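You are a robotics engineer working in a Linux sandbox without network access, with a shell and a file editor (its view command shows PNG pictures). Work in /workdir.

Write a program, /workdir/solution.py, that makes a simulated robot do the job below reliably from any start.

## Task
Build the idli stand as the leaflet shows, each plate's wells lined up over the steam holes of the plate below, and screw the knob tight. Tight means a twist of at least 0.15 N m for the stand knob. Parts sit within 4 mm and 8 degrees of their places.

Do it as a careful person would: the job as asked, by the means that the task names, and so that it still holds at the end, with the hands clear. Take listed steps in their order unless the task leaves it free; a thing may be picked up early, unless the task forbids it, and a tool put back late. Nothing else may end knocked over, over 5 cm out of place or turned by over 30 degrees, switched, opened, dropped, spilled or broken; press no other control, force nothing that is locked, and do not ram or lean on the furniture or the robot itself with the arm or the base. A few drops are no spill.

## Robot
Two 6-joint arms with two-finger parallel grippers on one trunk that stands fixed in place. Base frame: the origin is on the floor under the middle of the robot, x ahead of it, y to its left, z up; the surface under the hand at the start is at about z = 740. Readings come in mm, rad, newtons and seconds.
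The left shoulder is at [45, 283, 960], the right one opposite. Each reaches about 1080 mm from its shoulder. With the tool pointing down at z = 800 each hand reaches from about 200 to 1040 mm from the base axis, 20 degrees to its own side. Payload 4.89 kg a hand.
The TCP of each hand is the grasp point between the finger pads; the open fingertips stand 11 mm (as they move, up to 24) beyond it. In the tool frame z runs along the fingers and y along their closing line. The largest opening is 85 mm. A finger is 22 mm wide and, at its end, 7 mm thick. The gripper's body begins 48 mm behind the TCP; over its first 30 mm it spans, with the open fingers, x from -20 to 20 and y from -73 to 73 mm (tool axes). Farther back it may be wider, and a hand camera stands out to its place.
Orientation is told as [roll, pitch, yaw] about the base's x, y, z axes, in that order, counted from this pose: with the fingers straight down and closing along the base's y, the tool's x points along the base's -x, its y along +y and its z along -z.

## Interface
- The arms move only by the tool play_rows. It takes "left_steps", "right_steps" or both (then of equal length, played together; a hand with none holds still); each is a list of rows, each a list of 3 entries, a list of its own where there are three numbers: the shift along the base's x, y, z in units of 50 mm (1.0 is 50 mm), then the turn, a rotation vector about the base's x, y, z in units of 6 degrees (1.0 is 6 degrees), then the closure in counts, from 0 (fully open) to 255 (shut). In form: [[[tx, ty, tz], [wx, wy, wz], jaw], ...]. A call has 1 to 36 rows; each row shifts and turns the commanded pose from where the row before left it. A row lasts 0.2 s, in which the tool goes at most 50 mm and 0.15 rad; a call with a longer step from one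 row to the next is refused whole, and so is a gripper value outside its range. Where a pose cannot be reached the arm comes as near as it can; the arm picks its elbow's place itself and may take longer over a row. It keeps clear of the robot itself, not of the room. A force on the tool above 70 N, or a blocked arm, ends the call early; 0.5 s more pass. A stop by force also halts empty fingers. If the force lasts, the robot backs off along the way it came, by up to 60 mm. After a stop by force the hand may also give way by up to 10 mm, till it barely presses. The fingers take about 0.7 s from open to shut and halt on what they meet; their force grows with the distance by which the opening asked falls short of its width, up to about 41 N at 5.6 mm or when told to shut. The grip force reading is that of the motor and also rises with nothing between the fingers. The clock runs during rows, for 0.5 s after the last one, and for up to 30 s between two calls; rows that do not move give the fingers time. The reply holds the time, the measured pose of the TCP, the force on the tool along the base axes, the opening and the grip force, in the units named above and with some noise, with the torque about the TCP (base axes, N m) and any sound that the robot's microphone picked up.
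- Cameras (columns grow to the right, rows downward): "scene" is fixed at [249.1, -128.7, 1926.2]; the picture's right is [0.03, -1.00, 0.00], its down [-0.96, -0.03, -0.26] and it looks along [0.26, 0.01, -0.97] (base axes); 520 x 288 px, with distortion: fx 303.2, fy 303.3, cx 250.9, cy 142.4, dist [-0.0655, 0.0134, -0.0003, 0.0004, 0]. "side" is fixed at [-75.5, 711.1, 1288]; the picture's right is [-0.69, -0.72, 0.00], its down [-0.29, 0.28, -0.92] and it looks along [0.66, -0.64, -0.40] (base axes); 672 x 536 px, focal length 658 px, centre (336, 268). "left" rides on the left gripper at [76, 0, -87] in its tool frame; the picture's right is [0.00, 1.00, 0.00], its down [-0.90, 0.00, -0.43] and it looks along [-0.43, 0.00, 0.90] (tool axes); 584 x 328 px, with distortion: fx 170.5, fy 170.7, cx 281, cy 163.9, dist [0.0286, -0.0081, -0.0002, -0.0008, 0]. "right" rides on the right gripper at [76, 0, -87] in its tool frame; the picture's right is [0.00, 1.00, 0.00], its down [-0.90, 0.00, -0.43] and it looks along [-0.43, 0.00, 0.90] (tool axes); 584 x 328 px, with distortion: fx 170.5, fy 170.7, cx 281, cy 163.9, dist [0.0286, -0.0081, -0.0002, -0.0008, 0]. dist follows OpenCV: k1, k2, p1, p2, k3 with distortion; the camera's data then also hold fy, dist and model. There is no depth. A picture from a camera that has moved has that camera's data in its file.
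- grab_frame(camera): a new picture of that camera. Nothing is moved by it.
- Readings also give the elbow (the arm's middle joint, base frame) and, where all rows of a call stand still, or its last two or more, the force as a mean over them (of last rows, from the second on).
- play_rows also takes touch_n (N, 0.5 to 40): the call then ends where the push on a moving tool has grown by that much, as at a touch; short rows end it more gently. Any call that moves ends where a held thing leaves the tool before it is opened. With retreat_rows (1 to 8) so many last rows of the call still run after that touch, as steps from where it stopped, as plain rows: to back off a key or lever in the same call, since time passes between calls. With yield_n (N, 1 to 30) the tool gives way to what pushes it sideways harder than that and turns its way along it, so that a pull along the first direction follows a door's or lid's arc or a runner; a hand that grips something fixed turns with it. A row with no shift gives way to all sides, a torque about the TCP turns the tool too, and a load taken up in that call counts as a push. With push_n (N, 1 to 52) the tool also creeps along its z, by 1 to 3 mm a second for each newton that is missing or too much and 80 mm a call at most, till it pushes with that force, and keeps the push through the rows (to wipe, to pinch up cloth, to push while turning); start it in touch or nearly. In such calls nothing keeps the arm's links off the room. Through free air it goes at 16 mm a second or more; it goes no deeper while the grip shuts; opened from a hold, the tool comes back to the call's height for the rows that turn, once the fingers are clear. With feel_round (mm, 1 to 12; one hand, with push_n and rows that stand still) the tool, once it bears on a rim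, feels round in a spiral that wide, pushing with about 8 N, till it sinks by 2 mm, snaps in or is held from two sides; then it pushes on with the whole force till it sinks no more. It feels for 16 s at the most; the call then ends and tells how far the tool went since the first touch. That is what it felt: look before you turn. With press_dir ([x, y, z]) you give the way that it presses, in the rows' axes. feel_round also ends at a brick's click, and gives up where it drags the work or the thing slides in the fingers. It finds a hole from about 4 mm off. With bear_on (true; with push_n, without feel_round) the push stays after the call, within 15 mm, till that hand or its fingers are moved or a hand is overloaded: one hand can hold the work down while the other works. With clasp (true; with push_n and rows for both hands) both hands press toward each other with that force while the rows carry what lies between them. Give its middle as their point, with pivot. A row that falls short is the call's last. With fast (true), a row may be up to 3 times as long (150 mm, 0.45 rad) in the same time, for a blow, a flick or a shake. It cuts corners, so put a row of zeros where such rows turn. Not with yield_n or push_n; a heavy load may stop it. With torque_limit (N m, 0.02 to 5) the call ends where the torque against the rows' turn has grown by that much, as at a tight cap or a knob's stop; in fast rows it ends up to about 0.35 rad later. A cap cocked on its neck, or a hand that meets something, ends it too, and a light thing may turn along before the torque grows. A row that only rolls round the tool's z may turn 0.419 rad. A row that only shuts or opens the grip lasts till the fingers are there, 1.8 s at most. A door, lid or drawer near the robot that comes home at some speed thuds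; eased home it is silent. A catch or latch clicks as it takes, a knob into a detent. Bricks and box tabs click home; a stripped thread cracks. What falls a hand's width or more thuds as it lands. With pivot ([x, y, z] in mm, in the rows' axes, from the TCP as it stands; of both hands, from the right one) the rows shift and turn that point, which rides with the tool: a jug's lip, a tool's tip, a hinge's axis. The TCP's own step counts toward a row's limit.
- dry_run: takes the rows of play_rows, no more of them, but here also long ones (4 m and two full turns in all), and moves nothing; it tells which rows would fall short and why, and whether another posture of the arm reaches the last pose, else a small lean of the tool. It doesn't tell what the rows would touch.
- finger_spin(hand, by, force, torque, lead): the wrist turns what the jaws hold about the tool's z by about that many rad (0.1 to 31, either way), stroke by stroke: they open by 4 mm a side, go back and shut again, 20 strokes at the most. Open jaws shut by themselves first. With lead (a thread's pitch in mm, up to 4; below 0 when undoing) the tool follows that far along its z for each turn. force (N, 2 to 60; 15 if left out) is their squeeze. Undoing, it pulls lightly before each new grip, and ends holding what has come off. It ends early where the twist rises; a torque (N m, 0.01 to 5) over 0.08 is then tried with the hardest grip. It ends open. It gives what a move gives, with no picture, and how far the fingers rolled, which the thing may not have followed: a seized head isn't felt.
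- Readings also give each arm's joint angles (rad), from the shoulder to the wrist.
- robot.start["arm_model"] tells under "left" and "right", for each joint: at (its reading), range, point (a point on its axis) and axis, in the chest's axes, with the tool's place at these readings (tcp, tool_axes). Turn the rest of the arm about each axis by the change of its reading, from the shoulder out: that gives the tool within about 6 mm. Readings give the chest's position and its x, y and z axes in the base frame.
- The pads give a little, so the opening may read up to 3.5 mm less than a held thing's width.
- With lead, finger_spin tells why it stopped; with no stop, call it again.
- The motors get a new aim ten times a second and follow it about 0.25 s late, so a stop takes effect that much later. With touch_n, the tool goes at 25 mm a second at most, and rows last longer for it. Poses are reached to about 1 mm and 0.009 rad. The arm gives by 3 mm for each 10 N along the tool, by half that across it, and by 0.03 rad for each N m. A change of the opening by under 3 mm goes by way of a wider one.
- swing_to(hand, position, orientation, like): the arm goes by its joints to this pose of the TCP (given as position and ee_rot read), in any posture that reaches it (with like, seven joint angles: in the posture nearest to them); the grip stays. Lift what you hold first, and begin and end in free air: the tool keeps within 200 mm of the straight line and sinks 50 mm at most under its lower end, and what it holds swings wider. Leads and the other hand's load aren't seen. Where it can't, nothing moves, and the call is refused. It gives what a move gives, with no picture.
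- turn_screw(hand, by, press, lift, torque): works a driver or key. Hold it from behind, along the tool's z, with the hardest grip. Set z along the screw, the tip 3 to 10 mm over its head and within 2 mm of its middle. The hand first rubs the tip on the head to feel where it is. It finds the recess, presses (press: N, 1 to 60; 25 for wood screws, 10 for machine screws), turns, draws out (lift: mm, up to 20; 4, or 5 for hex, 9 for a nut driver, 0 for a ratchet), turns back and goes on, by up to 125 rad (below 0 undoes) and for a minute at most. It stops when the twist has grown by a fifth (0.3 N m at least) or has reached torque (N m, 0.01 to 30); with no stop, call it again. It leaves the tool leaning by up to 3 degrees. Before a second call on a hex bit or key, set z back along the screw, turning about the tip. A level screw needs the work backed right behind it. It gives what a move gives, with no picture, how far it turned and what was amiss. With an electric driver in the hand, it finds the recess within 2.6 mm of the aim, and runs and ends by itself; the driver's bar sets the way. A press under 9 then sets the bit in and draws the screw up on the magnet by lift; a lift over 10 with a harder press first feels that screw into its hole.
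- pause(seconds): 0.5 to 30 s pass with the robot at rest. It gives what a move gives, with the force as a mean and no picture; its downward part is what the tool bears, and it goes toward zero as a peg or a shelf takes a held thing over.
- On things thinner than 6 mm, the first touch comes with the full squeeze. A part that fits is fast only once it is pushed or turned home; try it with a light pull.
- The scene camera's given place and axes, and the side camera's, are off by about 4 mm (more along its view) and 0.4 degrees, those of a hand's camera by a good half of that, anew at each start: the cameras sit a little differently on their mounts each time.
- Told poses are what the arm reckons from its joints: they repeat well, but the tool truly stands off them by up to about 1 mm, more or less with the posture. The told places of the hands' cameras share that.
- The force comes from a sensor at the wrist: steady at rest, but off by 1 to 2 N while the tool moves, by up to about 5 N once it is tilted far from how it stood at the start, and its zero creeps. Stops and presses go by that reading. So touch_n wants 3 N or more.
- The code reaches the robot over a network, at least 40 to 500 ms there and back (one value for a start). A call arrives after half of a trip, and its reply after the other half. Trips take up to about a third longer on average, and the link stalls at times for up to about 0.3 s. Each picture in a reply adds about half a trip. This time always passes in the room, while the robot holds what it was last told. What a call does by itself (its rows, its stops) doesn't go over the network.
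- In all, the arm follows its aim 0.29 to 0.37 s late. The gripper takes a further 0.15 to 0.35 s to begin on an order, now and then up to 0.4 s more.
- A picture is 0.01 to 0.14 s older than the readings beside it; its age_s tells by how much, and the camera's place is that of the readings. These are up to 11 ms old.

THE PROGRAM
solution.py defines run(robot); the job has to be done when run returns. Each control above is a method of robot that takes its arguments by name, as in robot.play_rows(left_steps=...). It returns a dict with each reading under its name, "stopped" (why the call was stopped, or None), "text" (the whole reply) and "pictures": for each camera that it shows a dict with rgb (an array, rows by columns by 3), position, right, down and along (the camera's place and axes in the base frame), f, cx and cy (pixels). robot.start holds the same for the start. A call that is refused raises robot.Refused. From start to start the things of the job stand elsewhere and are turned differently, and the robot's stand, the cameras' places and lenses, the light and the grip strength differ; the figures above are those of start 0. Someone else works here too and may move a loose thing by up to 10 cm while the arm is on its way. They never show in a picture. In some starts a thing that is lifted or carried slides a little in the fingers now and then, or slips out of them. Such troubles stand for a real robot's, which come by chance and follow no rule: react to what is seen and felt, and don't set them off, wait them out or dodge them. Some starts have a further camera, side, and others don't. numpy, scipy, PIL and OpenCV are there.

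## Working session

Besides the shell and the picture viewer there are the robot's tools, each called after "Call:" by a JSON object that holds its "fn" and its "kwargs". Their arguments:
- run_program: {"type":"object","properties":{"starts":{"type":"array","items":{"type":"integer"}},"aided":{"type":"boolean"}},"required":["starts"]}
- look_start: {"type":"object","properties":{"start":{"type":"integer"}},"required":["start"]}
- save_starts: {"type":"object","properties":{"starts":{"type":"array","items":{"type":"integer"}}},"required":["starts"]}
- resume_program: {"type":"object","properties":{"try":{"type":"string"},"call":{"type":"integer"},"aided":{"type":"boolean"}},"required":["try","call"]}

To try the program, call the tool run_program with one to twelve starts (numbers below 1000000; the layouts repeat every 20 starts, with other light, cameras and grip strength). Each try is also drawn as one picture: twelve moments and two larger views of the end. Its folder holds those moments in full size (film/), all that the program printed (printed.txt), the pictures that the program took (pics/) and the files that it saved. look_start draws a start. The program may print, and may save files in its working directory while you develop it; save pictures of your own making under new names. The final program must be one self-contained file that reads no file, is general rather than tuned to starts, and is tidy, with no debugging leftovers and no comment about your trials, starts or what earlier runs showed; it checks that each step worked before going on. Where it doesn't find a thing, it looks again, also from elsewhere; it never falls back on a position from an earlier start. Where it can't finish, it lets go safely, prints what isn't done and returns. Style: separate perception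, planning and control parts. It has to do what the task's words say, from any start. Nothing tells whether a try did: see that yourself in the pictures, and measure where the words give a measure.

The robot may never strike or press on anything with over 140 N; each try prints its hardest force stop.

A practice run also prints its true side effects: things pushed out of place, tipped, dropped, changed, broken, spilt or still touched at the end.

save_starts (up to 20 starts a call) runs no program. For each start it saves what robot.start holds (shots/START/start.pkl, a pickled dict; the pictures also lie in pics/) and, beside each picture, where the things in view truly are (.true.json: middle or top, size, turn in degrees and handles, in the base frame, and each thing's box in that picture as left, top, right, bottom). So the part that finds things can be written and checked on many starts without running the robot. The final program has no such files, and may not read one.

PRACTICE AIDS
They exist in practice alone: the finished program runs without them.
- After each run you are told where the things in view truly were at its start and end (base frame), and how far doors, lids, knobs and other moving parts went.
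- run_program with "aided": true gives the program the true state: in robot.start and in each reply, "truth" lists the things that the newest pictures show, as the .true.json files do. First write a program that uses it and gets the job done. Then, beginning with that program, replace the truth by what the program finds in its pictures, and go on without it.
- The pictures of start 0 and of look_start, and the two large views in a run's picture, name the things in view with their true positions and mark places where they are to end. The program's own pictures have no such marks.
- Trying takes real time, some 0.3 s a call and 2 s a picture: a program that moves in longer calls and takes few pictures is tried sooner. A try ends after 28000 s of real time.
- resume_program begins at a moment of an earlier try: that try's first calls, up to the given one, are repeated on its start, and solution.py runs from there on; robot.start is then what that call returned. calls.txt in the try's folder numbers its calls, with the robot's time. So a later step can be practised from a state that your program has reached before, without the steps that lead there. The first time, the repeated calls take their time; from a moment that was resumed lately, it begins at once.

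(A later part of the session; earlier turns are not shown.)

Call:
{"fn": "run_program", "kwargs": {"starts": [21,24,25,26,27,31,34,35,36,37,38,39], "aided": true}}

```text
start 21: the program ran to its end; ended at 698 s after 346 calls; force stops 0; side effects: none; picture: runs/016_start21/film.png
truly, at the start (base frame, mm): idli stand foot middle [610.0, 304.0, 811.0], turned -152.0 degrees; spacer middle [780.0, -378.0, 750.0], turned -97.0 degrees; four-well plate middle [871.0, 115.0, 754.0], turned -63.0 degrees; spacer middle [651.0, -446.0, 750.0], turned -132.0 degrees; four-well plate middle [678.0, -204.0, 754.0], turned -88.0 degrees; spacer middle [601.0, -341.0, 750.0], turned -134.0 degrees; four-well plate middle [964.0, 431.0, 754.0], turned -104.0 degrees; stand knob middle [836.0, -147.0, 753.0], turned -70.0 degrees
truly, at the end (base frame, mm): idli stand foot middle [611.0, 302.0, 811.0], turned -152.0 degrees; spacer middle [612.0, 302.0, 798.0], turned -29.0 degrees; four-well plate middle [611.0, 302.0, 774.0], turned -63.0 degrees; spacer middle [612.0, 302.0, 838.0], turned -75.0 degrees; four-well plate middle [611.0, 302.0, 854.0], turned -64.0 degrees; spacer middle [612.0, 302.0, 758.0], turned -86.0 degrees; four-well plate middle [611.0, 302.0, 814.0], turned -109.0 degrees; stand knob middle [611.0, 302.0, 881.0], turned -83.0 degrees
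spacer fitted, part 1 of 7
plate fitted, part 2 of 7
setback: the spacer is no longer under the hand
setback: a spacer is not where it was
spacer fitted, part 3 of 7
plate fitted, part 4 of 7
spacer fitted, part 5 of 7
plate fitted, part 6 of 7
knob fitted, part 7 of 7
twist on the knob: 0.34 N m
the stand is built and its knob is tight
real s 1719 clock 697.7

start 24: the program ran to its end; ended at 661 s after 362 calls; force stops 0; side effects: none; picture: runs/016_start24/film.png
truly, at the start (base frame, mm): idli stand foot middle [713.0, -79.0, 811.0], turned -104.0 degrees; spacer middle [842.0, -441.0, 750.0], turned -80.0 degrees; four-well plate middle [709.0, 168.0, 754.0], turned -95.0 degrees; spacer middle [514.0, -405.0, 750.0], turned 126.0 degrees; four-well plate middle [685.0, -322.0, 754.0], turned -105.0 degrees; spacer middle [864.0, -366.0, 750.0], turned 31.0 degrees; four-well plate middle [817.0, 427.0, 754.0], turned 21.0 degrees; stand knob middle [753.0, -486.0, 753.0], turned 173.0 degrees; leaflet middle [999.0, -341.0, 873.0], turned -92.0 degrees
truly, at the end (base frame, mm): idli stand foot middle [714.0, -87.0, 811.0], turned -108.0 degrees; spacer middle [715.0, -87.0, 798.0], turned 118.0 degrees; four-well plate middle [714.0, -87.0, 814.0], turned -152.0 degrees; spacer middle [714.0, -88.0, 838.0], turned -164.0 degrees; four-well plate middle [715.0, -87.0, 774.0], turned -110.0 degrees; spacer middle [715.0, -88.0, 758.0], turned 47.0 degrees; four-well plate middle [714.0, -88.0, 854.0], turned -16.0 degrees; stand knob middle [714.0, -87.0, 881.0], turned 153.0 degrees
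spacer fitted, part 1 of 7
plate fitted, part 2 of 7
setback: a part slipped out of the right hand
righting a spacer
spacer fitted, part 3 of 7
turning the plate, which is -8 degrees off
plate fitted, part 4 of 7
spacer fitted, part 5 of 7
plate fitted, part 6 of 7
knob fitted, part 7 of 7
twist on the knob: 0.33 N m
the stand is built and its knob is tight
real s 1636 clock 661.3

start 25: the program ran to its end; ended at 662 s after 351 calls; force stops 0; side effects: none; picture: runs/016_start25/film.png
truly, at the start (base frame, mm): idli stand foot middle [926.0, 159.0, 811.0], turned -174.0 degrees; spacer middle [849.0, -464.0, 750.0], turned 112.0 degrees; four-well plate middle [572.0, 84.0, 754.0], turned -116.0 degrees; spacer middle [722.0, -301.0, 750.0], turned 131.0 degrees; four-well plate middle [680.0, -488.0, 754.0], turned 49.0 degrees; spacer middle [494.0, -274.0, 750.0], turned -19.0 degrees; four-well plate middle [859.0, 393.0, 754.0], turned 91.0 degrees; stand knob middle [800.0, -26.0, 753.0], turned 154.0 degrees; leaflet middle [1003.0, -354.0, 873.0], turned -94.0 degrees
truly, at the end (base frame, mm): idli stand foot middle [892.0, 141.0, 811.0], turned -174.0 degrees; spacer middle [892.0, 140.0, 838.0], turned 178.0 degrees; four-well plate middle [892.0, 140.0, 814.0], turned -132.0 degrees; spacer middle [892.0, 141.0, 758.0], turned 169.0 degrees; four-well plate middle [892.0, 140.0, 854.0], turned 97.0 degrees; spacer middle [893.0, 141.0, 798.0], turned 129.0 degrees; four-well plate middle [892.0, 141.0, 774.0], turned 96.0 degrees; stand knob middle [892.0, 141.0, 881.0], turned 97.0 degrees
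moving the foot to where both arms can work at it
spacer fitted, part 1 of 7
plate fitted, part 2 of 7
setback: a part slipped out of the left hand
righting a spacer
spacer fitted, part 3 of 7
plate fitted, part 4 of 7
spacer fitted, part 5 of 7
plate fitted, part 6 of 7
knob fitted, part 7 of 7
twist on the knob: 0.37 N m
the stand is built and its knob is tight
real s 1556 clock 662.0

start 26: the program ran to its end; ended at 732 s after 372 calls; force stops 0; side effects: none; picture: runs/016_start26/film.png
truly, at the start (base frame, mm): idli stand foot middle [725.0, -171.0, 811.0], turned -88.0 degrees; spacer middle [815.0, -642.0, 750.0], turned 82.0 degrees; four-well plate middle [638.0, 59.0, 754.0], turned -68.0 degrees; spacer middle [498.0, -490.0, 750.0], turned -171.0 degrees; four-well plate middle [771.0, -397.0, 754.0], turned -167.0 degrees; spacer middle [591.0, -526.0, 750.0], turned -28.0 degrees; four-well plate middle [982.0, 75.0, 754.0], turned -145.0 degrees; stand knob middle [844.0, -202.0, 753.0], turned -79.0 degrees
truly, at the end (base frame, mm): idli stand foot middle [729.0, -169.0, 811.0], turned -86.0 degrees; spacer middle [729.0, -170.0, 838.0], turned 120.0 degrees; four-well plate middle [729.0, -170.0, 814.0], turned -132.0 degrees; spacer middle [729.0, -170.0, 798.0], turned -93.0 degrees; four-well plate middle [729.0, -169.0, 774.0], turned -176.0 degrees; spacer middle [729.0, -170.0, 758.0], turned 41.0 degrees; four-well plate middle [729.0, -170.0, 854.0], turned -176.0 degrees; stand knob middle [720.0, 49.0, 753.0], turned -177.0 degrees
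moving a knob to where it can be fetched
spacer fitted, part 1 of 7
plate fitted, part 2 of 7
spacer fitted, part 3 of 7
turning the plate, which is 8 degrees off
plate fitted, part 4 of 7
spacer fitted, part 5 of 7
turning the plate, which is -7 degrees off
turning the plate, which is 4 degrees off
plate fitted, part 6 of 7
setback: a part slipped out of the left hand
righting a knob
righting a knob
setback: no free way for the right arm
setback: no free way for the right arm
setback: the right arm fell short
setback: the right arm fell short
setback: the right arm fell short
setback: the right arm fell short
setback: the right arm fell short
setback: the right arm fell short
setback: the right arm fell short
setback: the right arm fell short
setback: the right arm fell short
setback: the right arm fell short
setback: the right arm fell short
setback: the right arm fell short
setback: the right arm fell short
setback: the right arm fell short
setback: the right arm fell short
setback: the right arm fell short
setback: the right arm fell short
setback: the right arm fell short
setback: the right arm fell short
setback: the right arm fell short
setback: the right arm fell short
setback: the right arm fell short
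setback: the right arm fell short
setback: the right arm fell short
setback: the right arm fell short
setback: the right arm fell short
setback: the right arm fell short
setback: the right arm fell short
not done (too many setbacks): fitting knob and tightening the knob
real s 1505 clock 731.7

start 27: the program ran to its end; ended at 779 s after 417 calls; force stops 0; side effects: none; picture: runs/016_start27/film.png
truly, at the start (base frame, mm): idli stand foot middle [576.0, -145.0, 811.0], turned -158.0 degrees; spacer middle [774.0, -388.0, 750.0], turned 100.0 degrees; four-well plate middle [632.0, 92.0, 754.0], turned -106.0 degrees; spacer middle [389.0, -209.0, 750.0], turned -72.0 degrees; four-well plate middle [638.0, -398.0, 754.0], turned 173.0 degrees; spacer middle [505.0, -512.0, 750.0], turned 164.0 degrees; four-well plate middle [847.0, 338.0, 754.0], turned 168.0 degrees; stand knob middle [797.0, -315.0, 753.0], turned -151.0 degrees
truly, at the end (base frame, mm): idli stand foot middle [578.0, -148.0, 811.0], turned -158.0 degrees; spacer middle [578.0, -148.0, 758.0], turned 107.0 degrees; four-well plate middle [579.0, -148.0, 774.0], turned -69.0 degrees; spacer middle [578.0, -148.0, 838.0], turned 70.0 degrees; four-well plate middle [579.0, -148.0, 814.0], turned 155.0 degrees; spacer middle [579.0, -148.0, 798.0], turned -129.0 degrees; four-well plate middle [578.0, -149.0, 854.0], turned 111.0 degrees; stand knob middle [578.0, -148.0, 881.0], turned 169.0 degrees
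setback: a part slipped out of the left hand
righting a spacer
setback: a part slipped out of the left hand
spacer fitted, part 1 of 7
setback: a part slipped out of the right hand
plate fitted, part 2 of 7
spacer fitted, part 3 of 7
plate fitted, part 4 of 7
setback: a part slipped out of the right hand
spacer fitted, part 5 of 7
plate fitted, part 6 of 7
knob fitted, part 7 of 7
twist on the knob: 0.40 N m
the stand is built and its knob is tight
real s 1807 clock 779.3

start 31: the program ran to its end; ended at 1045 s after 672 calls; force stops 0; side effects: none; picture: runs/016_start31/film.png
truly, at the start (base frame, mm): idli stand foot middle [498.0, -68.0, 811.0], turned -85.0 degrees; spacer middle [491.0, -460.0, 750.0], turned 156.0 degrees; four-well plate middle [427.0, 157.0, 754.0], turned 95.0 degrees; spacer middle [282.0, -443.0, 750.0], turned -179.0 degrees; four-well plate middle [466.0, -330.0, 754.0], turned 8.0 degrees; spacer middle [630.0, -437.0, 750.0], turned 81.0 degrees; four-well plate middle [759.0, -3.0, 754.0], turned -13.0 degrees; stand knob middle [699.0, -508.0, 753.0], turned -8.0 degrees; leaflet middle [830.0, -363.0, 873.0], turned -90.0 degrees
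truly, at the end (base frame, mm): idli stand foot middle [498.0, -66.0, 811.0], turned -85.0 degrees; spacer middle [498.0, -66.0, 798.0], turned -110.0 degrees; four-well plate middle [498.0, -66.0, 774.0], turned 96.0 degrees; spacer middle [357.0, -415.0, 750.0], turned -69.0 degrees; four-well plate middle [498.0, -66.0, 814.0], turned 51.0 degrees; spacer middle [498.0, -66.0, 758.0], turned 31.0 degrees; four-well plate middle [759.0, -3.0, 754.0], turned -13.0 degrees; stand knob middle [699.0, -508.0, 753.0], turned -8.0 degrees
setback: the spacer stuck on the rod
spacer fitted, part 1 of 7
turning the plate, which is 7 degrees off
plate fitted, part 2 of 7
spacer fitted, part 3 of 7
plate fitted, part 4 of 7
setback: a part slipped out of the right hand
righting a spacer
setback: no arm can carry the spacer
setback: no arm can carry the spacer
setback: no arm can carry the spacer
setback: no arm can carry the spacer
setback: no arm can carry the spacer
setback: no arm can carry the spacer
setback: no arm can carry the spacer
setback: the fingers closed to 0.0 mm, which is no spacer
setback: a part slipped out of the right hand
righting a spacer
setback: no arm can carry the spacer
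setback: no arm can carry the spacer
setback: no arm can carry the spacer
setback: no arm can carry the spacer
setback: no arm can carry the spacer
setback: no arm can carry the spacer
setback: no arm can carry the spacer
setback: no arm can carry the spacer
setback: no arm can carry the spacer
setback: no arm can carry the spacer
setback: no arm can carry the spacer
setback: no arm can carry the spacer
setback: no arm can carry the spacer
setback: no arm can carry the spacer
setback: no arm can carry the spacer
setback: no arm can carry the spacer
setback: no arm can carry the spacer
setback: no arm can carry the spacer
setback: no arm can carry the spacer
setback: no arm can carry the spacer
not done (too many setbacks): fitting spacer, plate, knob and tightening the knob
real s 2330 clock 1045.4

start 34: the program ran to its end; ended at 677 s after 374 calls; force stops 0; side effects: none; picture: runs/016_start34/film.png
truly, at the start (base frame, mm): idli stand foot middle [530.0, -3.0, 811.0], turned 7.0 degrees; spacer middle [693.0, -433.0, 750.0], turned 32.0 degrees; four-well plate middle [730.0, 207.0, 754.0], turned -85.0 degrees; spacer middle [797.0, -316.0, 750.0], turned 93.0 degrees; four-well plate middle [624.0, -259.0, 754.0], turned -39.0 degrees; spacer middle [784.0, -461.0, 750.0], turned -155.0 degrees; four-well plate middle [834.0, 475.0, 754.0], turned -121.0 degrees; stand knob middle [803.0, -267.0, 753.0], turned -120.0 degrees; leaflet middle [967.0, -299.0, 873.0], turned -90.0 degrees
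truly, at the end (base frame, mm): idli stand foot middle [533.0, 1.0, 811.0], turned 8.0 degrees; spacer middle [533.0, 1.0, 798.0], turned 73.0 degrees; four-well plate middle [533.0, 1.0, 814.0], turned -129.0 degrees; spacer middle [532.0, 1.0, 758.0], turned 50.0 degrees; four-well plate middle [533.0, 0.0, 774.0], turned 6.0 degrees; spacer middle [533.0, 1.0, 838.0], turned -114.0 degrees; four-well plate middle [533.0, 1.0, 854.0], turned -175.0 degrees; stand knob middle [533.0, 1.0, 881.0], turned -146.0 degrees
spacer fitted, part 1 of 7
plate fitted, part 2 of 7
spacer fitted, part 3 of 7
plate fitted, part 4 of 7
spacer fitted, part 5 of 7
setback: a part slipped out of the left hand
setback: a part slipped out of the left hand
setback: a part slipped out of the left hand
plate fitted, part 6 of 7
knob fitted, part 7 of 7
twist on the knob: 0.33 N m
the stand is built and its knob is tight
real s 1619 clock 677.1

start 35: the program ran to its end; ended at 645 s after 319 calls; force stops 0; side effects: none; picture: runs/016_start35/film.png
truly, at the start (base frame, mm): idli stand foot middle [642.0, -125.0, 811.0], turned -52.0 degrees; spacer middle [500.0, -249.0, 750.0], turned -128.0 degrees; four-well plate middle [494.0, 127.0, 754.0], turned 78.0 degrees; spacer middle [649.0, -577.0, 750.0], turned -100.0 degrees; four-well plate middle [437.0, -555.0, 754.0], turned -126.0 degrees; spacer middle [686.0, -343.0, 750.0], turned 172.0 degrees; four-well plate middle [794.0, 249.0, 754.0], turned 11.0 degrees; stand knob middle [750.0, -361.0, 753.0], turned -179.0 degrees; leaflet middle [901.0, -329.0, 873.0], turned -86.0 degrees
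truly, at the end (base frame, mm): idli stand foot middle [643.0, -122.0, 811.0], turned -54.0 degrees; spacer middle [643.0, -121.0, 758.0], turned -95.0 degrees; four-well plate middle [643.0, -121.0, 774.0], turned 34.0 degrees; spacer middle [643.0, -121.0, 838.0], turned -54.0 degrees; four-well plate middle [643.0, -122.0, 854.0], turned -56.0 degrees; spacer middle [643.0, -121.0, 798.0], turned -169.0 degrees; four-well plate middle [643.0, -121.0, 814.0], turned -11.0 degrees; stand knob middle [643.0, -122.0, 881.0], turned 150.0 degrees
spacer fitted, part 1 of 7
plate fitted, part 2 of 7
spacer fitted, part 3 of 7
plate fitted, part 4 of 7
setback: a part slipped out of the right hand
spacer fitted, part 5 of 7
plate fitted, part 6 of 7
knob fitted, part 7 of 7
twist on the knob: 0.34 N m
the stand is built and its knob is tight
real s 1572 clock 644.8

start 36: the program ran to its end; ended at 579 s after 306 calls; force stops 0; side effects: none; picture: runs/016_start36/film.png
truly, at the start (base frame, mm): idli stand foot middle [701.0, -67.0, 811.0], turned -8.0 degrees; spacer middle [764.0, -452.0, 750.0], turned -122.0 degrees; four-well plate middle [522.0, 225.0, 754.0], turned 99.0 degrees; spacer middle [694.0, -384.0, 750.0], turned -137.0 degrees; four-well plate middle [519.0, -361.0, 754.0], turned 146.0 degrees; spacer middle [874.0, -162.0, 750.0], turned -69.0 degrees; four-well plate middle [939.0, 243.0, 754.0], turned -174.0 degrees; stand knob middle [763.0, -233.0, 753.0], turned -158.0 degrees; leaflet middle [1008.0, -336.0, 873.0], turned -91.0 degrees
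truly, at the end (base frame, mm): idli stand foot middle [699.0, -62.0, 811.0], turned -8.0 degrees; spacer middle [700.0, -62.0, 838.0], turned -93.0 degrees; four-well plate middle [700.0, -62.0, 774.0], turned 81.0 degrees; spacer middle [700.0, -62.0, 798.0], turned -67.0 degrees; four-well plate middle [700.0, -62.0, 814.0], turned -145.0 degrees; spacer middle [700.0, -62.0, 758.0], turned -58.0 degrees; four-well plate middle [700.0, -62.0, 854.0], turned 170.0 degrees; stand knob middle [699.0, -62.0, 881.0], turned 131.0 degrees
spacer fitted, part 1 of 7
plate fitted, part 2 of 7
spacer fitted, part 3 of 7
setback: the plate has slid in the fingers
plate fitted, part 4 of 7
spacer fitted, part 5 of 7
plate fitted, part 6 of 7
knob fitted, part 7 of 7
twist on the knob: 0.33 N m
the stand is built and its knob is tight
real s 1537 clock 578.7

start 37: the program ran to its end; ended at 694 s after 393 calls; force stops 0; side effects: none; picture: runs/016_start37/film.png
truly, at the start (base frame, mm): idli stand foot middle [515.0, -146.0, 811.0], turned -108.0 degrees; spacer middle [640.0, -468.0, 750.0], turned -73.0 degrees; four-well plate middle [465.0, 148.0, 754.0], turned -144.0 degrees; spacer middle [525.0, -604.0, 750.0], turned 60.0 degrees; four-well plate middle [489.0, -406.0, 754.0], turned -22.0 degrees; spacer middle [723.0, -264.0, 750.0], turned -134.0 degrees; four-well plate middle [781.0, 34.0, 754.0], turned 13.0 degrees; stand knob middle [726.0, -166.0, 753.0], turned -13.0 degrees; leaflet middle [865.0, -477.0, 873.0], turned -88.0 degrees
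truly, at the end (base frame, mm): idli stand foot middle [516.0, -150.0, 811.0], turned -109.0 degrees; spacer middle [516.0, -151.0, 798.0], turned -57.0 degrees; four-well plate middle [517.0, -151.0, 814.0], turned -156.0 degrees; spacer middle [516.0, -151.0, 838.0], turned 125.0 degrees; four-well plate middle [517.0, -150.0, 774.0], turned 70.0 degrees; spacer middle [517.0, -151.0, 758.0], turned 108.0 degrees; four-well plate middle [516.0, -151.0, 854.0], turned -20.0 degrees; stand knob middle [516.0, -150.0, 881.0], turned -116.0 degrees
setback: a part slipped out of the right hand
righting a spacer
spacer fitted, part 1 of 7
plate fitted, part 2 of 7
spacer fitted, part 3 of 7
turning the plate, which is -7 degrees off
plate fitted, part 4 of 7
spacer fitted, part 5 of 7
setback: a part slipped out of the left hand
plate fitted, part 6 of 7
knob fitted, part 7 of 7
twist on the knob: 0.33 N m
the stand is built and its knob is tight
real s 1743 clock 693.9

start 38: the program ran to its end; ended at 557 s after 296 calls; force stops 0; side effects: none; picture: runs/016_start38/film.png
truly, at the start (base frame, mm): idli stand foot middle [489.0, 60.0, 811.0], turned 126.0 degrees; spacer middle [754.0, -434.0, 750.0], turned 156.0 degrees; four-well plate middle [755.0, 76.0, 754.0], turned 168.0 degrees; spacer middle [810.0, -266.0, 750.0], turned -82.0 degrees; four-well plate middle [516.0, -249.0, 754.0], turned -95.0 degrees; spacer middle [757.0, -153.0, 750.0], turned 63.0 degrees; four-well plate middle [735.0, 385.0, 754.0], turned 27.0 degrees; stand knob middle [682.0, -220.0, 753.0], turned -127.0 degrees
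truly, at the end (base frame, mm): idli stand foot middle [491.0, 55.0, 811.0], turned 126.0 degrees; spacer middle [491.0, 54.0, 838.0], turned -158.0 degrees; four-well plate middle [491.0, 54.0, 774.0], turned 126.0 degrees; spacer middle [491.0, 54.0, 798.0], turned -65.0 degrees; four-well plate middle [491.0, 54.0, 814.0], turned -10.0 degrees; spacer middle [491.0, 54.0, 758.0], turned 88.0 degrees; four-well plate middle [491.0, 54.0, 854.0], turned 37.0 degrees; stand knob middle [491.0, 55.0, 881.0], turned -149.0 degrees
spacer fitted, part 1 of 7
plate fitted, part 2 of 7
spacer fitted, part 3 of 7
plate fitted, part 4 of 7
spacer fitted, part 5 of 7
plate fitted, part 6 of 7
knob fitted, part 7 of 7
twist on the knob: 0.34 N m
the stand is built and its knob is tight
real s 1484 clock 556.5

start 39: the program ran to its end; ended at 708 s after 342 calls; force stops 0; side effects: none; picture: runs/016_start39/film.png
truly, at the start (base frame, mm): idli stand foot middle [627.0, 28.0, 811.0], turned -89.0 degrees; spacer middle [637.0, -407.0, 750.0], turned 6.0 degrees; four-well plate middle [774.0, 246.0, 754.0], turned 67.0 degrees; spacer middle [406.0, -195.0, 750.0], turned 143.0 degrees; four-well plate middle [585.0, -164.0, 754.0], turned -92.0 degrees; spacer middle [699.0, -410.0, 750.0], turned 159.0 degrees; four-well plate middle [770.0, 484.0, 754.0], turned -4.0 degrees; stand knob middle [715.0, -103.0, 753.0], turned -8.0 degrees; leaflet middle [896.0, -134.0, 873.0], turned -95.0 degrees
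truly, at the end (base frame, mm): idli stand foot middle [624.0, 30.0, 811.0], turned -88.0 degrees; spacer middle [624.0, 30.0, 798.0], turned 46.0 degrees; four-well plate middle [623.0, 30.0, 814.0], turned 45.0 degrees; spacer middle [624.0, 30.0, 758.0], turned 157.0 degrees; four-well plate middle [624.0, 30.0, 774.0], turned -89.0 degrees; spacer middle [623.0, 30.0, 838.0], turned -162.0 degrees; four-well plate middle [624.0, 30.0, 854.0], turned -89.0 degrees; stand knob middle [624.0, 30.0, 881.0], turned -108.0 degrees
setback: the spacer is no longer under the hand
setback: a spacer is not where it was
spacer fitted, part 1 of 7
plate fitted, part 2 of 7
spacer fitted, part 3 of 7
plate fitted, part 4 of 7
spacer fitted, part 5 of 7
plate fitted, part 6 of 7
knob fitted, part 7 of 7
twist on the knob: 0.33 N m
the stand is built and its knob is tight
real s 1604 clock 707.7
```

```bash
cd /workdir; grep -n "righting\|!!" runs/016_start26/log.txt | head -5; awk '/slipped/{f=1} f' runs/016_start26/log.txt | cut -c1-230 | head -90
```

```text
245:256  522.7   !! a part slipped out of the left hand
291:311  649.6    !! no free way for the right arm
297:313  652.4    !! no free way for the right arm
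302:315  655.2    !! the right arm fell short
307:317  657.9    !! the right arm fell short
256  522.7   !! a part slipped out of the left hand
256  522.7  recover l
256  522.7   let_go l
257  524.6    . l 1  [787.9, 0.6, 939.2] F [1.7, -0.1, -0.9] Mz -0.03 o 42.1 q6 -0.264  
258  526.4  survey l
260  530.1   pic 58
262  532.8   pic 59
264  535.4   pic 60
267  541.8   pic 61
269  544.6   pic 62
271  547.1   pic 63
271  547.1    = (array([ 330., -812.]), array([1174.,  484.])) (array([ 942., -404.,  740.]), -3) foot[ 728.4 -170.3  739.5]y1.9 knob[922.1  50.8 739.5]y0.0
271  547.1  fit_next r
271  547.1   inspect r knob[922.1  50.8 739.5]y0.0
274  559.2    pic 64
276  563.1    pic 65
278  566.6    pic 66
278  566.6     = knob[918.5  50.  754. ]T90a-3  TRUE [919.0, 51.0, 754.0] y-89.0 t90 0.9045988917350769
278  566.6   relocate l knob[918.5  50.  754. ]T90a-3 ..
279  566.6    pick l knob[918.5  50.  754. ]T90a-3 [906.8  50.7 767.9]h-3l30
282  575.3     . l 6 {'touch_n': 4} [906.4, 51.2, 768.2] F [2.0, 0.0, -1.0] Mz 0.03 o 48.1 q6 0.209  
283  577.8     . l 1  [906.4, 51.2, 768.4] F [2.0, 0.4, -1.1] Mz 0.0 o 29.2 q6 0.209  
283  577.8      = hold [ 8.4 -0.  11.8] at [905.1  51.3 754. ] y-2.5 t90.0  TRUE [919.0, 51.0, 754.0] y-89.0 t90 
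283  577.8    set_down l [869.2  61.8 767.9]h-93l30
287  589.1     . l 9 {'touch_n': 3.5} [869.4, 62.0, 768.5] F [-0.3, -0.2, 1.7] Mz 0.02 o 29.2 q6 -1.489 stopped in row 9 (left hand): the force on the tool changed by as much 
288  590.7     . l 2 {'touch_n': 5.5} [869.2, 62.0, 768.5] F [-0.1, 0.3, 1.5] Mz 0.01 o 29.2 q6 -1.489 stopped in row 2 (left hand): the force on the tool changed by as much 
288  590.7     let_go l
289  592.4      . l 1  [869.2, 62.0, 768.5] F [-0.2, 0.1, 0.6] Mz 0.03 o 48.1 q6 -1.489  
291  596.4  fit_next l
291  596.4   inspect l knob[868.5  49.7 753.4]T90a-93
293  598.2    pic 67
295  602.7    pic 68
297  608.5    pic 69
297  608.5     = knob[869.1  50.  754. ]T90a-94  TRUE [869.0, 51.0, 754.0] y-179.0 t90 0.8923540711402893
297  608.5   relocate l knob[869.1  50.  754. ]T90a-94 ..
299  614.6    pick r knob[869.1  50.  754. ]T90a-94 [868.4  39.8 767.9]h86l30
302  625.0     . r 6 {'touch_n': 4} [868.8, 39.4, 768.5] F [1.3, -2.1, -0.7] Mz 0.02 o 48.3 q6 -1.215  
303  627.2     . r 1  [868.8, 39.4, 768.6] F [1.2, -2.5, -1.0] Mz 0.02 o 29.2 q6 -1.215  
303  627.2      = hold [-13.7  -0.1  24.6] at [870.4  63.5 754. ] y-107.6 t90.0  TRUE [869.0, 51.0, 755.0] y178.0 t90 
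303  627.2    set_down r [713.1  62.5 763.3]h116l-60
307  642.2     . r 9 {'touch_n': 3.5} [713.8, 62.1, 765.1] F [-0.8, 6.9, 2.7] Mz -0.16 o 28.8 q6 -1.054 stopped in row 9 (right hand): the force on the tool changed by as muc 
308  643.7     . r 2 {'touch_n': 5.5} [713.7, 62.1, 764.9] F [-1.2, 6.2, 2.5] Mz -0.18 o 28.8 q6 -1.054 stopped in row 2 (right hand): the force on the tool changed by as muc 
308  643.7     let_go r
309  645.7      . r 1  [713.7, 62.1, 764.9] F [-1.1, 6.6, 1.8] Mz -0.16 o 48.1 q6 -1.054  
311  649.6  fit_next r
311  649.6   inspect r knob[719.4  49.4 739.5]y-63.9
311  649.6    !! no free way for the right arm
311  649.6  recover r
311  649.6   let_go r
312  651.0    . r 1  [706.9, 78.0, 939.4] F [-1.1, 6.6, 1.4] Mz -0.17 o 48.1 q6 -1.025  
313  652.4  fit_next r
313  652.4   inspect r knob[719.4  49.4 739.5]y-63.9
313  652.4    !! no free way for the right arm
313  652.4  recover r
313  652.4   let_go r
314  653.8    . r 1  [699.9, 93.5, 948.9] F [-1.1, 6.4, 1.7] Mz -0.16 o 48.1 q6 -0.997  
315  655.2    . r 2  [693.5, 104.4, 956.0] F [-1.6, 6.1, 1.2] Mz -0.1 o 48.1 q6 -0.977  {'right hand out of reach, approached as far as the arm can': 'row 1 (row 1: joint 3 at its end (1 is at the shoulder); short by 6.0 mm and 0.
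315  655.2    !! the right arm fell short
315  655.2  recover r
315  655.2   let_go r
316  656.5    . r 1  [693.2, 104.2, 956.4] F [-1.6, 6.2, 1.4] Mz -0.11 o 48.1 q6 -0.976  
317  657.9    . r 3  [690.8, 106.3, 958.8] F [-0.9, 6.5, 1.3] Mz -0.21 o 48.1 q6 -0.976  {'right hand out of reach, approached as far as the arm can': 'row 1 (row 1: joint 3 at its end (1 is at the shoulder); short by 6.0 mm and 0
317  657.9    !! the right arm fell short
317  657.9  recover r
317  657.9   let_go r
318  659.2    . r 1  [690.7, 106.3, 958.9] F [-1.1, 6.0, 1.3] Mz -0.15 o 48.1 q6 -0.976  
319  660.5    . r 2  [687.9, 110.0, 960.6] F [-1.1, 6.2, 2.0] Mz -0.15 o 48.1 q6 -0.974  {'right hand out of reach, approached as far as the arm can': 'row 1 (row 1: joint 3 at its end (1 is at the shoulder); short by 16.0 mm and 
319  660.5    !! the right arm fell short
319  660.5  recover r
319  660.5   let_go r
320  661.8    . r 1  [688.0, 109.9, 960.5] F [-1.0, 6.3, 1.9] Mz -0.17 o 48.1 q6 -0.974  
321  663.0    . r 3  [685.7, 112.2, 963.6] F [-1.5, 6.6, 1.8] Mz -0.15 o 48.1 q6 -0.974  {'right hand out of reach, approached as far as the arm can': 'row 1 (row 1: joint 3 at its end (1 is at the shoulder); short by 6.0 mm and 0
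321  663.0    !! the right arm fell short
321  663.0  recover r
321  663.0   let_go r
322  664.3    . r 1  [685.7, 112.2, 963.5] F [-1.3, 6.5, 1.5] Mz -0.16 o 48.1 q6 -0.976  
323  665.5    . r 2  [683.3, 115.0, 965.7] F [-1.4, 6.3, 1.1] Mz -0.16 o 48.1 q6 -0.974  {'right hand out of reach, approached as far as the arm can': 'row 1 (row 1: joint 3 at its end (1 is at the shoulder); short by 16.0 mm and 
323  665.5    !! the right arm fell short
323  665.5  recover r
323  665.5   let_go r
324  666.8    . r 1  [683.4, 114.8, 965.6] F [-1.3, 6.4, 1.0] Mz -0.17 o 48.1 q6 -0.974  
325  668.0    . r 3  [680.5, 118.1, 967.9] F [-1.5, 6.5, 1.7] Mz -0.16 o 48.1 q6 -0.977  {'right hand out of reach, approached as far as the arm can': 'row 1 (row 1: joint 3 at its end (1 is at the shoulder); short by 6.0 mm and 0
325  668.0    !! the right arm fell short
325  668.0  recover r
325  668.0   let_go r
326  669.2    . r 1  [680.4, 118.1, 967.8] F [-1.3, 7.1, 1.5] Mz -0.2 o 48.1 q6 -0.976  
327  670.5    . r 2  [678.3, 120.3, 969.9] F [-1.0, 6.5, 1.5] Mz -0.19 o 48.1 q6 -0.976  {'right hand out of reach, approached as far as the arm can': 'row 1 (row 1: joint 3 at its end (1 is at the shoulder); short by 16.0 mm and 
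327  670.5    !! the right arm fell short
327  670.5  recover r
327  670.5   let_go r
```

```bash
cd /workdir && awk '/slipped/{f=1} f' runs/016_start31/log.txt | cut -c1-260 | grep -v " pic " | head -75
```

```text
187  301.5   !! a part slipped out of the right hand
187  301.5  recover r
187  301.5   let_go r
188  303.0    . r 1  [361.3, -307.7, 939.8] F [-2.0, 0.2, -1.4] Mz 0.12 o 42.4 q6 2.108  
189  304.2  survey r
202  320.9    = (array([ 178., -716.]), array([1022.,  580.])) (array([ 730., -368.,  740.]), 0) foot[499.1 -67.4 739.8]y5.5 plate[755.9  -3.  739.8]y0.0 knob[ 699.  -507.   739.8]y0.0 spacer[ 307.5 -379.4  739.8]y0.0
202  320.9  fit_next l
202  320.9   inspect l spacer[ 307.5 -379.4  739.8]y0.0
209  339.6     = spacer[ 306.2 -386.4  748.8]T90a17  TRUE [307.0, -388.0, 749.0] y-72.0 t90 0.9192430377006531
209  339.6   relocate r spacer[ 306.2 -386.4  748.8]T90a17 ..
210  339.6    pick r spacer[ 306.2 -386.4  748.8]T90a17 [ 323.8 -381.   763.6]h17l-60
213  346.8     . r 6 {'touch_n': 4} [322.3, -382.3, 765.2] F [-3.7, -0.5, -1.4] Mz 0.1 o 42.4 q6 -0.175  
214  349.0     . r 1  [322.3, -382.3, 765.3] F [-3.5, -0.8, -1.2] Mz 0.04 o 17.9 q6 -0.175  
214  349.0      = hold [-1.1 -0.  31.2] at [ 297.  -390.4  748.8] y16.2 t90.0  TRUE [307.0, -388.0, 749.0] y-75.0 t90 
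214  349.0    set_down r [ 359.6 -372.   768.2]h-103l30
218  362.1     . r 9 {'touch_n': 3.5} [357.1, -374.0, 767.0] F [-2.5, 0.4, -1.2] Mz 0.16 o 17.9 q6 1.95 stopped in row 9 (right hand): the force on the tool changed by as muc 
219  363.2     . r 2 {'touch_n': 5.5} [357.2, -373.9, 766.9] F [-1.9, 0.9, -0.6] Mz 0.16 o 17.9 q6 1.95 stopped in row 2 (right hand): the force on the tool changed by as muc 
219  363.2     let_go r
220  364.5      . r 1  [357.2, -373.9, 766.9] F [-1.7, 0.4, -1.2] Mz 0.13 o 42.9 q6 1.95  
222  368.0  fit_next r
222  368.0   inspect r spacer[ 355.8 -388.1  739.8]y-101.9
228  380.4     = spacer[ 353.2 -388.4  739.8]y0.0  TRUE [354.0, -390.0, 750.0] y-156.0 t180 0.9377288818359375
229  380.4   dry right hand would fall short: row 3, 4, 5, 6, 7, 8, 9, 10, 11 (row 3: the arm would meet the robot's body; short by 4.0 mm and 0.401 rad; another posture of the arm reaches the last pose)
230  380.4   dry right hand would fall short: row 3, 4, 5, 6, 7, 8, 9, 10, 11 (row 3: the arm would meet the robot's body; short by 4.0 mm and 0.401 rad; another posture of the arm reaches the last pose)
231  380.4   dry right hand would fall short: row 3, 4, 5, 6, 7, 8, 9, 10, 11 (row 3: the arm would meet the robot's body; short by 4.0 mm and 0.401 rad; another posture of the arm reaches the last pose)
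232  380.4   dry right hand would fall short: row 3, 4, 5, 6, 7, 8, 9, 10, 11 (row 3: the arm would meet the robot's body; short by 5.0 mm and 0.646 rad; another posture of the arm reaches the last pose)
233  380.4   dry right hand would fall short: row 3, 4, 5, 6, 7, 8, 9, 10, 11, 12 (row 3: the arm would meet the robot's body; short by 5.0 mm and 0.646 rad; another posture of the arm reaches the last pose)
234  380.4   dry right hand would fall short: row 3, 4, 5, 6, 7, 8, 9, 10, 11 (row 3: the arm would meet the robot's body; short by 5.0 mm and 0.646 rad; another posture of the arm reaches the last pose)
234  380.4   !! no arm can carry the spacer
234  380.4  recover r
234  380.4   let_go r
235  382.9    . r 1  [361.3, -412.7, 940.2] F [1.4, -0.2, 0.0] Mz 0.07 o 48.8 q6 -2.546  
236  384.0  fit_next r
236  384.0   inspect r spacer[ 353.2 -388.4  739.8]y0.0
242  401.6     = spacer[ 353.3 -388.3  739.8]y0.0  TRUE [354.0, -390.0, 750.0] y-156.0 t180 0.9259037971496582
243  401.6   dry right hand would fall short: row 3, 4, 5, 6, 7, 8, 9, 10, 11 (row 3: the arm would meet the robot's body; short by 3.0 mm and 0.384 rad; another posture of the arm reaches the last pose)
244  401.6   dry right hand would fall short: row 3, 4, 5, 6, 7, 8, 9, 10, 11 (row 3: the arm would meet the robot's body; short by 3.0 mm and 0.384 rad; another posture of the arm reaches the last pose)
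245  401.6   dry right hand would fall short: row 3, 4, 5, 6, 7, 8, 9, 10, 11 (row 3: the arm would meet the robot's body; short by 3.0 mm and 0.384 rad; another posture of the arm reaches the last pose)
246  401.6   dry right hand would fall short: row 3, 4, 5, 6, 7, 8, 9, 10, 11 (row 3: the arm would meet the robot's body; short by 5.0 mm and 0.628 rad; another posture of the arm reaches the last pose)
247  401.6   dry right hand would fall short: row 3, 4, 5, 6, 7, 8, 9, 10, 11, 12 (row 3: the arm would meet the robot's body; short by 5.0 mm and 0.628 rad; another posture of the arm reaches the last pose)
248  401.6   dry right hand would fall short: row 3, 4, 5, 6, 7, 8, 9, 10, 11 (row 3: the arm would meet the robot's body; short by 5.0 mm and 0.628 rad; another posture of the arm reaches the last pose)
248  401.6   !! no arm can carry the spacer
248  401.6  recover r
248  401.6   let_go r
249  403.3    . r 1  [358.8, -413.7, 942.1] F [2.1, 0.3, 0.2] Mz 0.11 o 48.8 q6 -2.555  
250  404.4  fit_next r
250  404.4   inspect r spacer[ 353.3 -388.3  739.8]y0.0
256  422.0     = spacer[ 353.5 -388.5  739.8]y0.0  TRUE [354.0, -390.0, 750.0] y-156.0 t180 0.9279123544692993
257  422.0   dry right hand would fall short: row 3, 4, 5, 6, 7, 8, 9, 10, 11 (row 3: the arm would meet the robot's body; short by 3.0 mm and 0.349 rad; another posture of the arm reaches the last pose)
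258  422.0   dry right hand would fall short: row 3, 4, 5, 6, 7, 8, 9, 10, 11 (row 3: the arm would meet the robot's body; short by 3.0 mm and 0.349 rad; another posture of the arm reaches the last pose)
259  422.0   dry right hand would fall short: row 3, 4, 5, 6, 7, 8, 9, 10, 11 (row 3: the arm would meet the robot's body; short by 3.0 mm and 0.349 rad; another posture of the arm reaches the last pose)
260  422.0   dry right hand would fall short: row 3, 4, 5, 6, 7, 8, 9, 10, 11 (row 3: the arm would meet the robot's body; short by 5.0 mm and 0.611 rad; another posture of the arm reaches the last pose)
261  422.0   dry right hand would fall short: row 3, 4, 5, 6, 7, 8, 9, 10, 11 (row 3: the arm would meet the robot's body; short by 5.0 mm and 0.611 rad; another posture of the arm reaches the last pose)
262  422.0   dry right hand would fall short: row 3, 4, 5, 6, 7, 8, 9, 10, 11 (row 3: the arm would meet the robot's body; short by 5.0 mm and 0.611 rad; another posture of the arm reaches the last pose)
262  422.0   !! no arm can carry the spacer
262  422.0  recover r
262  422.0   let_go r
263  423.8    . r 1  [358.3, -411.7, 943.2] F [2.1, -0.3, -0.6] Mz 0.11 o 48.8 q6 -2.546  
264  424.9  fit_next r
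264  424.9   inspect r spacer[ 353.5 -388.5  739.8]y0.0
270  442.5     = spacer[ 353.2 -388.6  739.8]y0.0  TRUE [354.0, -390.0, 750.0] y-156.0 t180 0.9281671047210693
271  442.5   dry right hand would fall short: row 3, 4, 5, 6, 7, 8, 9, 10 (row 3: the arm would meet the robot's body; short by 3.0 mm and 0.332 rad; another posture of the arm reaches the last pose)
272  442.5   dry right hand would fall short: row 3, 4, 5, 6, 7, 8, 9, 10 (row 3: the arm would meet the robot's body; short by 3.0 mm and 0.332 rad; another posture of the arm reaches the last pose)
273  442.5   dry right hand would fall short: row 3, 4, 5, 6, 7, 8, 9, 10, 11 (row 3: the arm would meet the robot's body; short by 3.0 mm and 0.332 rad; another posture of the arm reaches the last pose)
274  442.5   dry right hand would fall short: row 3, 4, 5, 6, 7, 8, 9, 10 (row 3: the arm would meet the robot's body; short by 5.0 mm and 0.576 rad; another posture of the arm reaches the last pose)
275  442.5   dry right hand would fall short: row 3, 4, 5, 6, 7, 8, 9, 10, 11 (row 3: the arm would meet the robot's body; short by 5.0 mm and 0.576 rad; another posture of the arm reaches the last pose)
276  442.5   dry right hand would fall short: row 3, 4, 5, 6, 7, 8, 9, 10, 11 (row 3: the arm would meet the robot's body; short by 5.0 mm and 0.576 rad; another posture of the arm reaches the last pose)
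276  442.5   !! no arm can carry the spacer
276  442.5  recover r
276  442.5   let_go r
277  444.2    . r 1  [358.3, -413.3, 944.1] F [1.8, -0.2, -0.2] Mz 0.1 o 48.8 q6 -2.552  
278  445.3  fit_next r
278  445.3   inspect r spacer[ 353.2 -388.6  739.8]y0.0
284  462.9     = spacer[ 353.4 -388.4  739.8]y0.0  TRUE [354.0, -390.0, 750.0] y-156.0 t180 0.9292630553245544
285  462.9   dry right hand would fall short: row 3, 4, 5, 6, 7, 8, 9, 10 (row 3: the arm would meet the robot's body; short by 3.0 mm and 0.297 rad; another posture of the arm reaches the last pose)
```

```bash
cd /workdir && for s in 24 26 31 37; do echo == $s; grep -B42 -A14 "turn_plate" runs/016_start$s/log.txt | grep -v " pic \|let_go\| \. " | grep "=\|turn_plate\|thread " | cut -c1-190 | head -34; done
```

```text
== 24
155  250.8   thread r [705.4 -84.5 819.9]h17l30
167  275.1      = foot[713.9 -83.4 739.9]y-13.5  TRUE [713.0, -81.0, 811.0] y-104.0 t0
171  283.9      = foot[712.3 -82.9 739.9]y-13.4  TRUE [713.0, -81.0, 811.0] y-104.0 t0
173  286.6     = plate[709.5 166.8 739.9]y-4.5  TRUE [709.0, 168.0, 754.0] y-95.0 t0 
176  288.2     = plate[709.3 166.7 739.9]y-4.5  TRUE [709.0, 168.0, 754.0] y-95.0 t0 
182  294.9     = hold [18.7 -0.4 44. ] at [709.  167.2 739.3] y-4.3 t0.2  TRUE [709.0, 168.0, 754.0] y-95.0 t0 
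185  299.5     = hold [18.7 -0.4 44. ] at [794.6 -11.1 893.4] y-58.3 t0.1  TRUE [795.0, -11.0, 908.0] y-149.0 t0 
185  299.5   thread l [708.7 -78.7 845.4]h-49l30
195  334.2    turn_plate l plate[712.6 -83.  799.9]y23.9 0.14
200  341.4       = hold [17.  -0.8 40.2] at [712.  -83.  799.9] y23.9 t0.2  TRUE [713.0, -82.0, 814.0] y-156.0 t0 -7.783394089548374
208  351.6     = True 0.7552288650642677 foot[711.8 -83.9 739.9]y-12.6  TRUE [712.0, -83.0, 814.0] y-148.0 t0
== 26
121  249.4      = foot[ 727.3 -170.5  739.5]y2.1  TRUE [726.0, -171.0, 811.0] y-88.0 t0
121  249.4     = hold [ 7.7  0.  32.1] at [ 727.9 -171.   907.7] y81.0 t0.5  TRUE [727.0, -171.0, 918.0] y-91.0 t0 
121  249.4   thread r [ 718.6 -172.1  819.5]h10l30
132  270.8      = foot[ 728.3 -170.2  739.5]y2.0  TRUE [726.0, -170.0, 811.0] y-88.0 t0
135  275.1     = plate[567.7  41.4 739.5]y19.7  TRUE [566.0, 41.0, 754.0] y-70.0 t0 
138  278.2     = plate[567.4  41.4 739.5]y19.7  TRUE [566.0, 41.0, 754.0] y-70.0 t0 
144  287.4     = hold [17.3 -0.7 42.5] at [568.   40.9 739.8] y19.8 t0.1  TRUE [567.0, 40.0, 754.0] y-70.0 t0 
147  293.5     = hold [17.3 -0.7 42.5] at [760.  -66.1 894.3] y-42.7 t0.3  TRUE [758.0, -65.0, 909.0] y-132.0 t0 
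147  293.5   thread r [ 723.  -168.6  845. ]h-17l30
157  331.9    turn_plate r plate[ 729.3 -168.8  799.5]y54.6 -0.13
162  341.2       = hold [17.1  0.3 39.6] at [ 729.1 -169.2  799.7] y54.3 t0.1  TRUE [727.0, -170.0, 814.0] y-125.0 t0 7.681361324332846
170  354.8     = True -0.2560789839976956 foot[ 729.4 -169.1  739.5]y1.7  TRUE [728.0, -169.0, 814.0] y-133.0 t0
181  375.3     = hold [ 8.   0.  32.8] at [ 728.5 -169.   907.4] y35.5 t0.2  TRUE [727.0, -170.0, 918.0] y118.0 t0 
181  375.3   thread r [ 720.6 -170.7  859.5]h10l30
192  395.2      = foot[ 729.5 -169.1  739.5]y1.7  TRUE [727.0, -169.0, 811.0] y-88.0 t0
196  405.6      = foot[ 727.3 -170.2  739.5]y1.8  TRUE [727.0, -169.0, 811.0] y-88.0 t0
198  409.4     = plate[982.   74.3 739.5]y34.9  TRUE [982.0, 75.0, 754.0] y-145.0 t0 
201  412.5     = plate[982.1  74.2 739.5]y34.9  TRUE [982.0, 75.0, 754.0] y-145.0 t0 
207  422.2     = hold [19.2 -0.1 41.2] at [981.3  74.6 739.8] y35.1 t0.4  TRUE [982.0, 76.0, 754.0] y-145.0 t0 
210  428.0     = hold [19.3  0.4 41.6] at [804.7 -89.7 893.9] y-0.6 t1.0  TRUE [805.0, -90.0, 908.0] y179.0 t1 
210  428.0   thread l [ 723.4 -166.3  885. ]h-44l30
220  464.2    turn_plate l plate[ 727.9 -170.4  839.5]y-3.3 0.11
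225  472.0       = hold [16.4 -0.4 40.1] at [ 727.8 -170.   839.9] y-2.8 t0.3  TRUE [729.0, -169.0, 854.0] y177.0 t0 -6.523142680296368
233  485.1    turn_plate l plate[ 728.  -170.   839.5]y7.2 -0.07
238  493.0       = hold [17.7 -0.1 42.5] at [ 728.1 -170.   839.8] y4.1 t0.7  TRUE [729.0, -170.0, 854.0] y-176.0 t1 3.8884356949127907
246  506.0     = True 0.1729210270848022 foot[ 728.4 -170.3  739.5]y1.9  TRUE [729.0, -170.0, 854.0] y-176.0 t0
== 31
 67  111.2      = foot[496.9 -66.7 739.8]y5.2  TRUE [498.0, -68.0, 811.0] y-85.0 t0
 74  123.8     = True  foot[496.9 -66.7 739.8]y5.2  TRUE [427.0, 157.0, 754.0] y95.0 t0
 77  126.5     = plate[426.4 157.2 739.8]y5.1  TRUE [427.0, 157.0, 754.0] y95.0 t0 
 80  128.2     = plate[426.6 156.9 739.8]y5.1  TRUE [427.0, 157.0, 754.0] y95.0 t0 
 86  134.9     = hold [17.4  1.  42.4] at [425.5 158.8 739.7] y5.4 t0.3  TRUE [426.0, 158.0, 754.0] y95.0 t0 
 89  139.0     = hold [17.4  1.  42.4] at [438.7  28.6 894.4] y5.3 t0.3  TRUE [440.0, 28.0, 909.0] y95.0 t0 
 89  139.0   thread r [492.2 -69.6 805.3]h31l30
100  158.3    turn_plate r plate[496.7 -67.2 759.8]y11.7 -0.11
105  164.7       = hold [17.5  1.4 42.3] at [496.4 -65.6 759.8] y8.6 t0.5  TRUE [498.0, -67.0, 774.0] y99.0 t1 6.526619112858004
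113  175.8     = True 0.36127034153799886 foot[496.8 -65.7 739.8]y5.6  TRUE [498.0, -67.0, 774.0] y96.0 t0
== 37
159  280.1      = foot[ 515.  -148.9  740.1]y-18.2  TRUE [514.0, -148.0, 811.0] y-108.0 t0
159  280.1     = hold [ 8.6  0.1 32.1] at [ 514.3 -150.   907.4] y19.0 t0.1  TRUE [513.0, -150.0, 917.0] y-54.0 t0 
159  280.1   thread r [ 505.9 -149.2  820.1]h1l30
169  296.4      = foot[ 514.7 -148.9  740.1]y-18.3  TRUE [514.0, -148.0, 811.0] y-108.0 t0
172  299.7     = plate[465.7 146.1 740.1]y35.6  TRUE [465.0, 148.0, 754.0] y-144.0 t0 
175  302.0     = plate[465.8 146.2 740.1]y35.6  TRUE [465.0, 148.0, 754.0] y-144.0 t0 
181  308.8     = hold [17.3 -1.9 43. ] at [466.3 144.6 739.8] y35.6 t0.2  TRUE [466.0, 147.0, 754.0] y-145.0 t0 
184  313.0     = hold [17.3 -1.9 43. ] at [478.2 -46.8 894.1] y26.6 t0.6  TRUE [478.0, -45.0, 908.0] y-154.0 t0 
184  313.0   thread r [ 509.5 -150.7  845.6]h19l30
196  331.6    turn_plate r plate[ 514.9 -148.4  800.1]y20.0 0.12
201  338.2       = hold [18.  -1.5 42.4] at [ 514.9 -149.8  799.6] y20.1 t0.3  TRUE [514.0, -148.0, 814.0] y-160.0 t0 -6.695331765587318
209  348.9     = True 0.25223733220168515 foot[ 515.4 -149.6  740.1]y-18.0  TRUE [515.0, -148.0, 814.0] y-153.0 t0
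```

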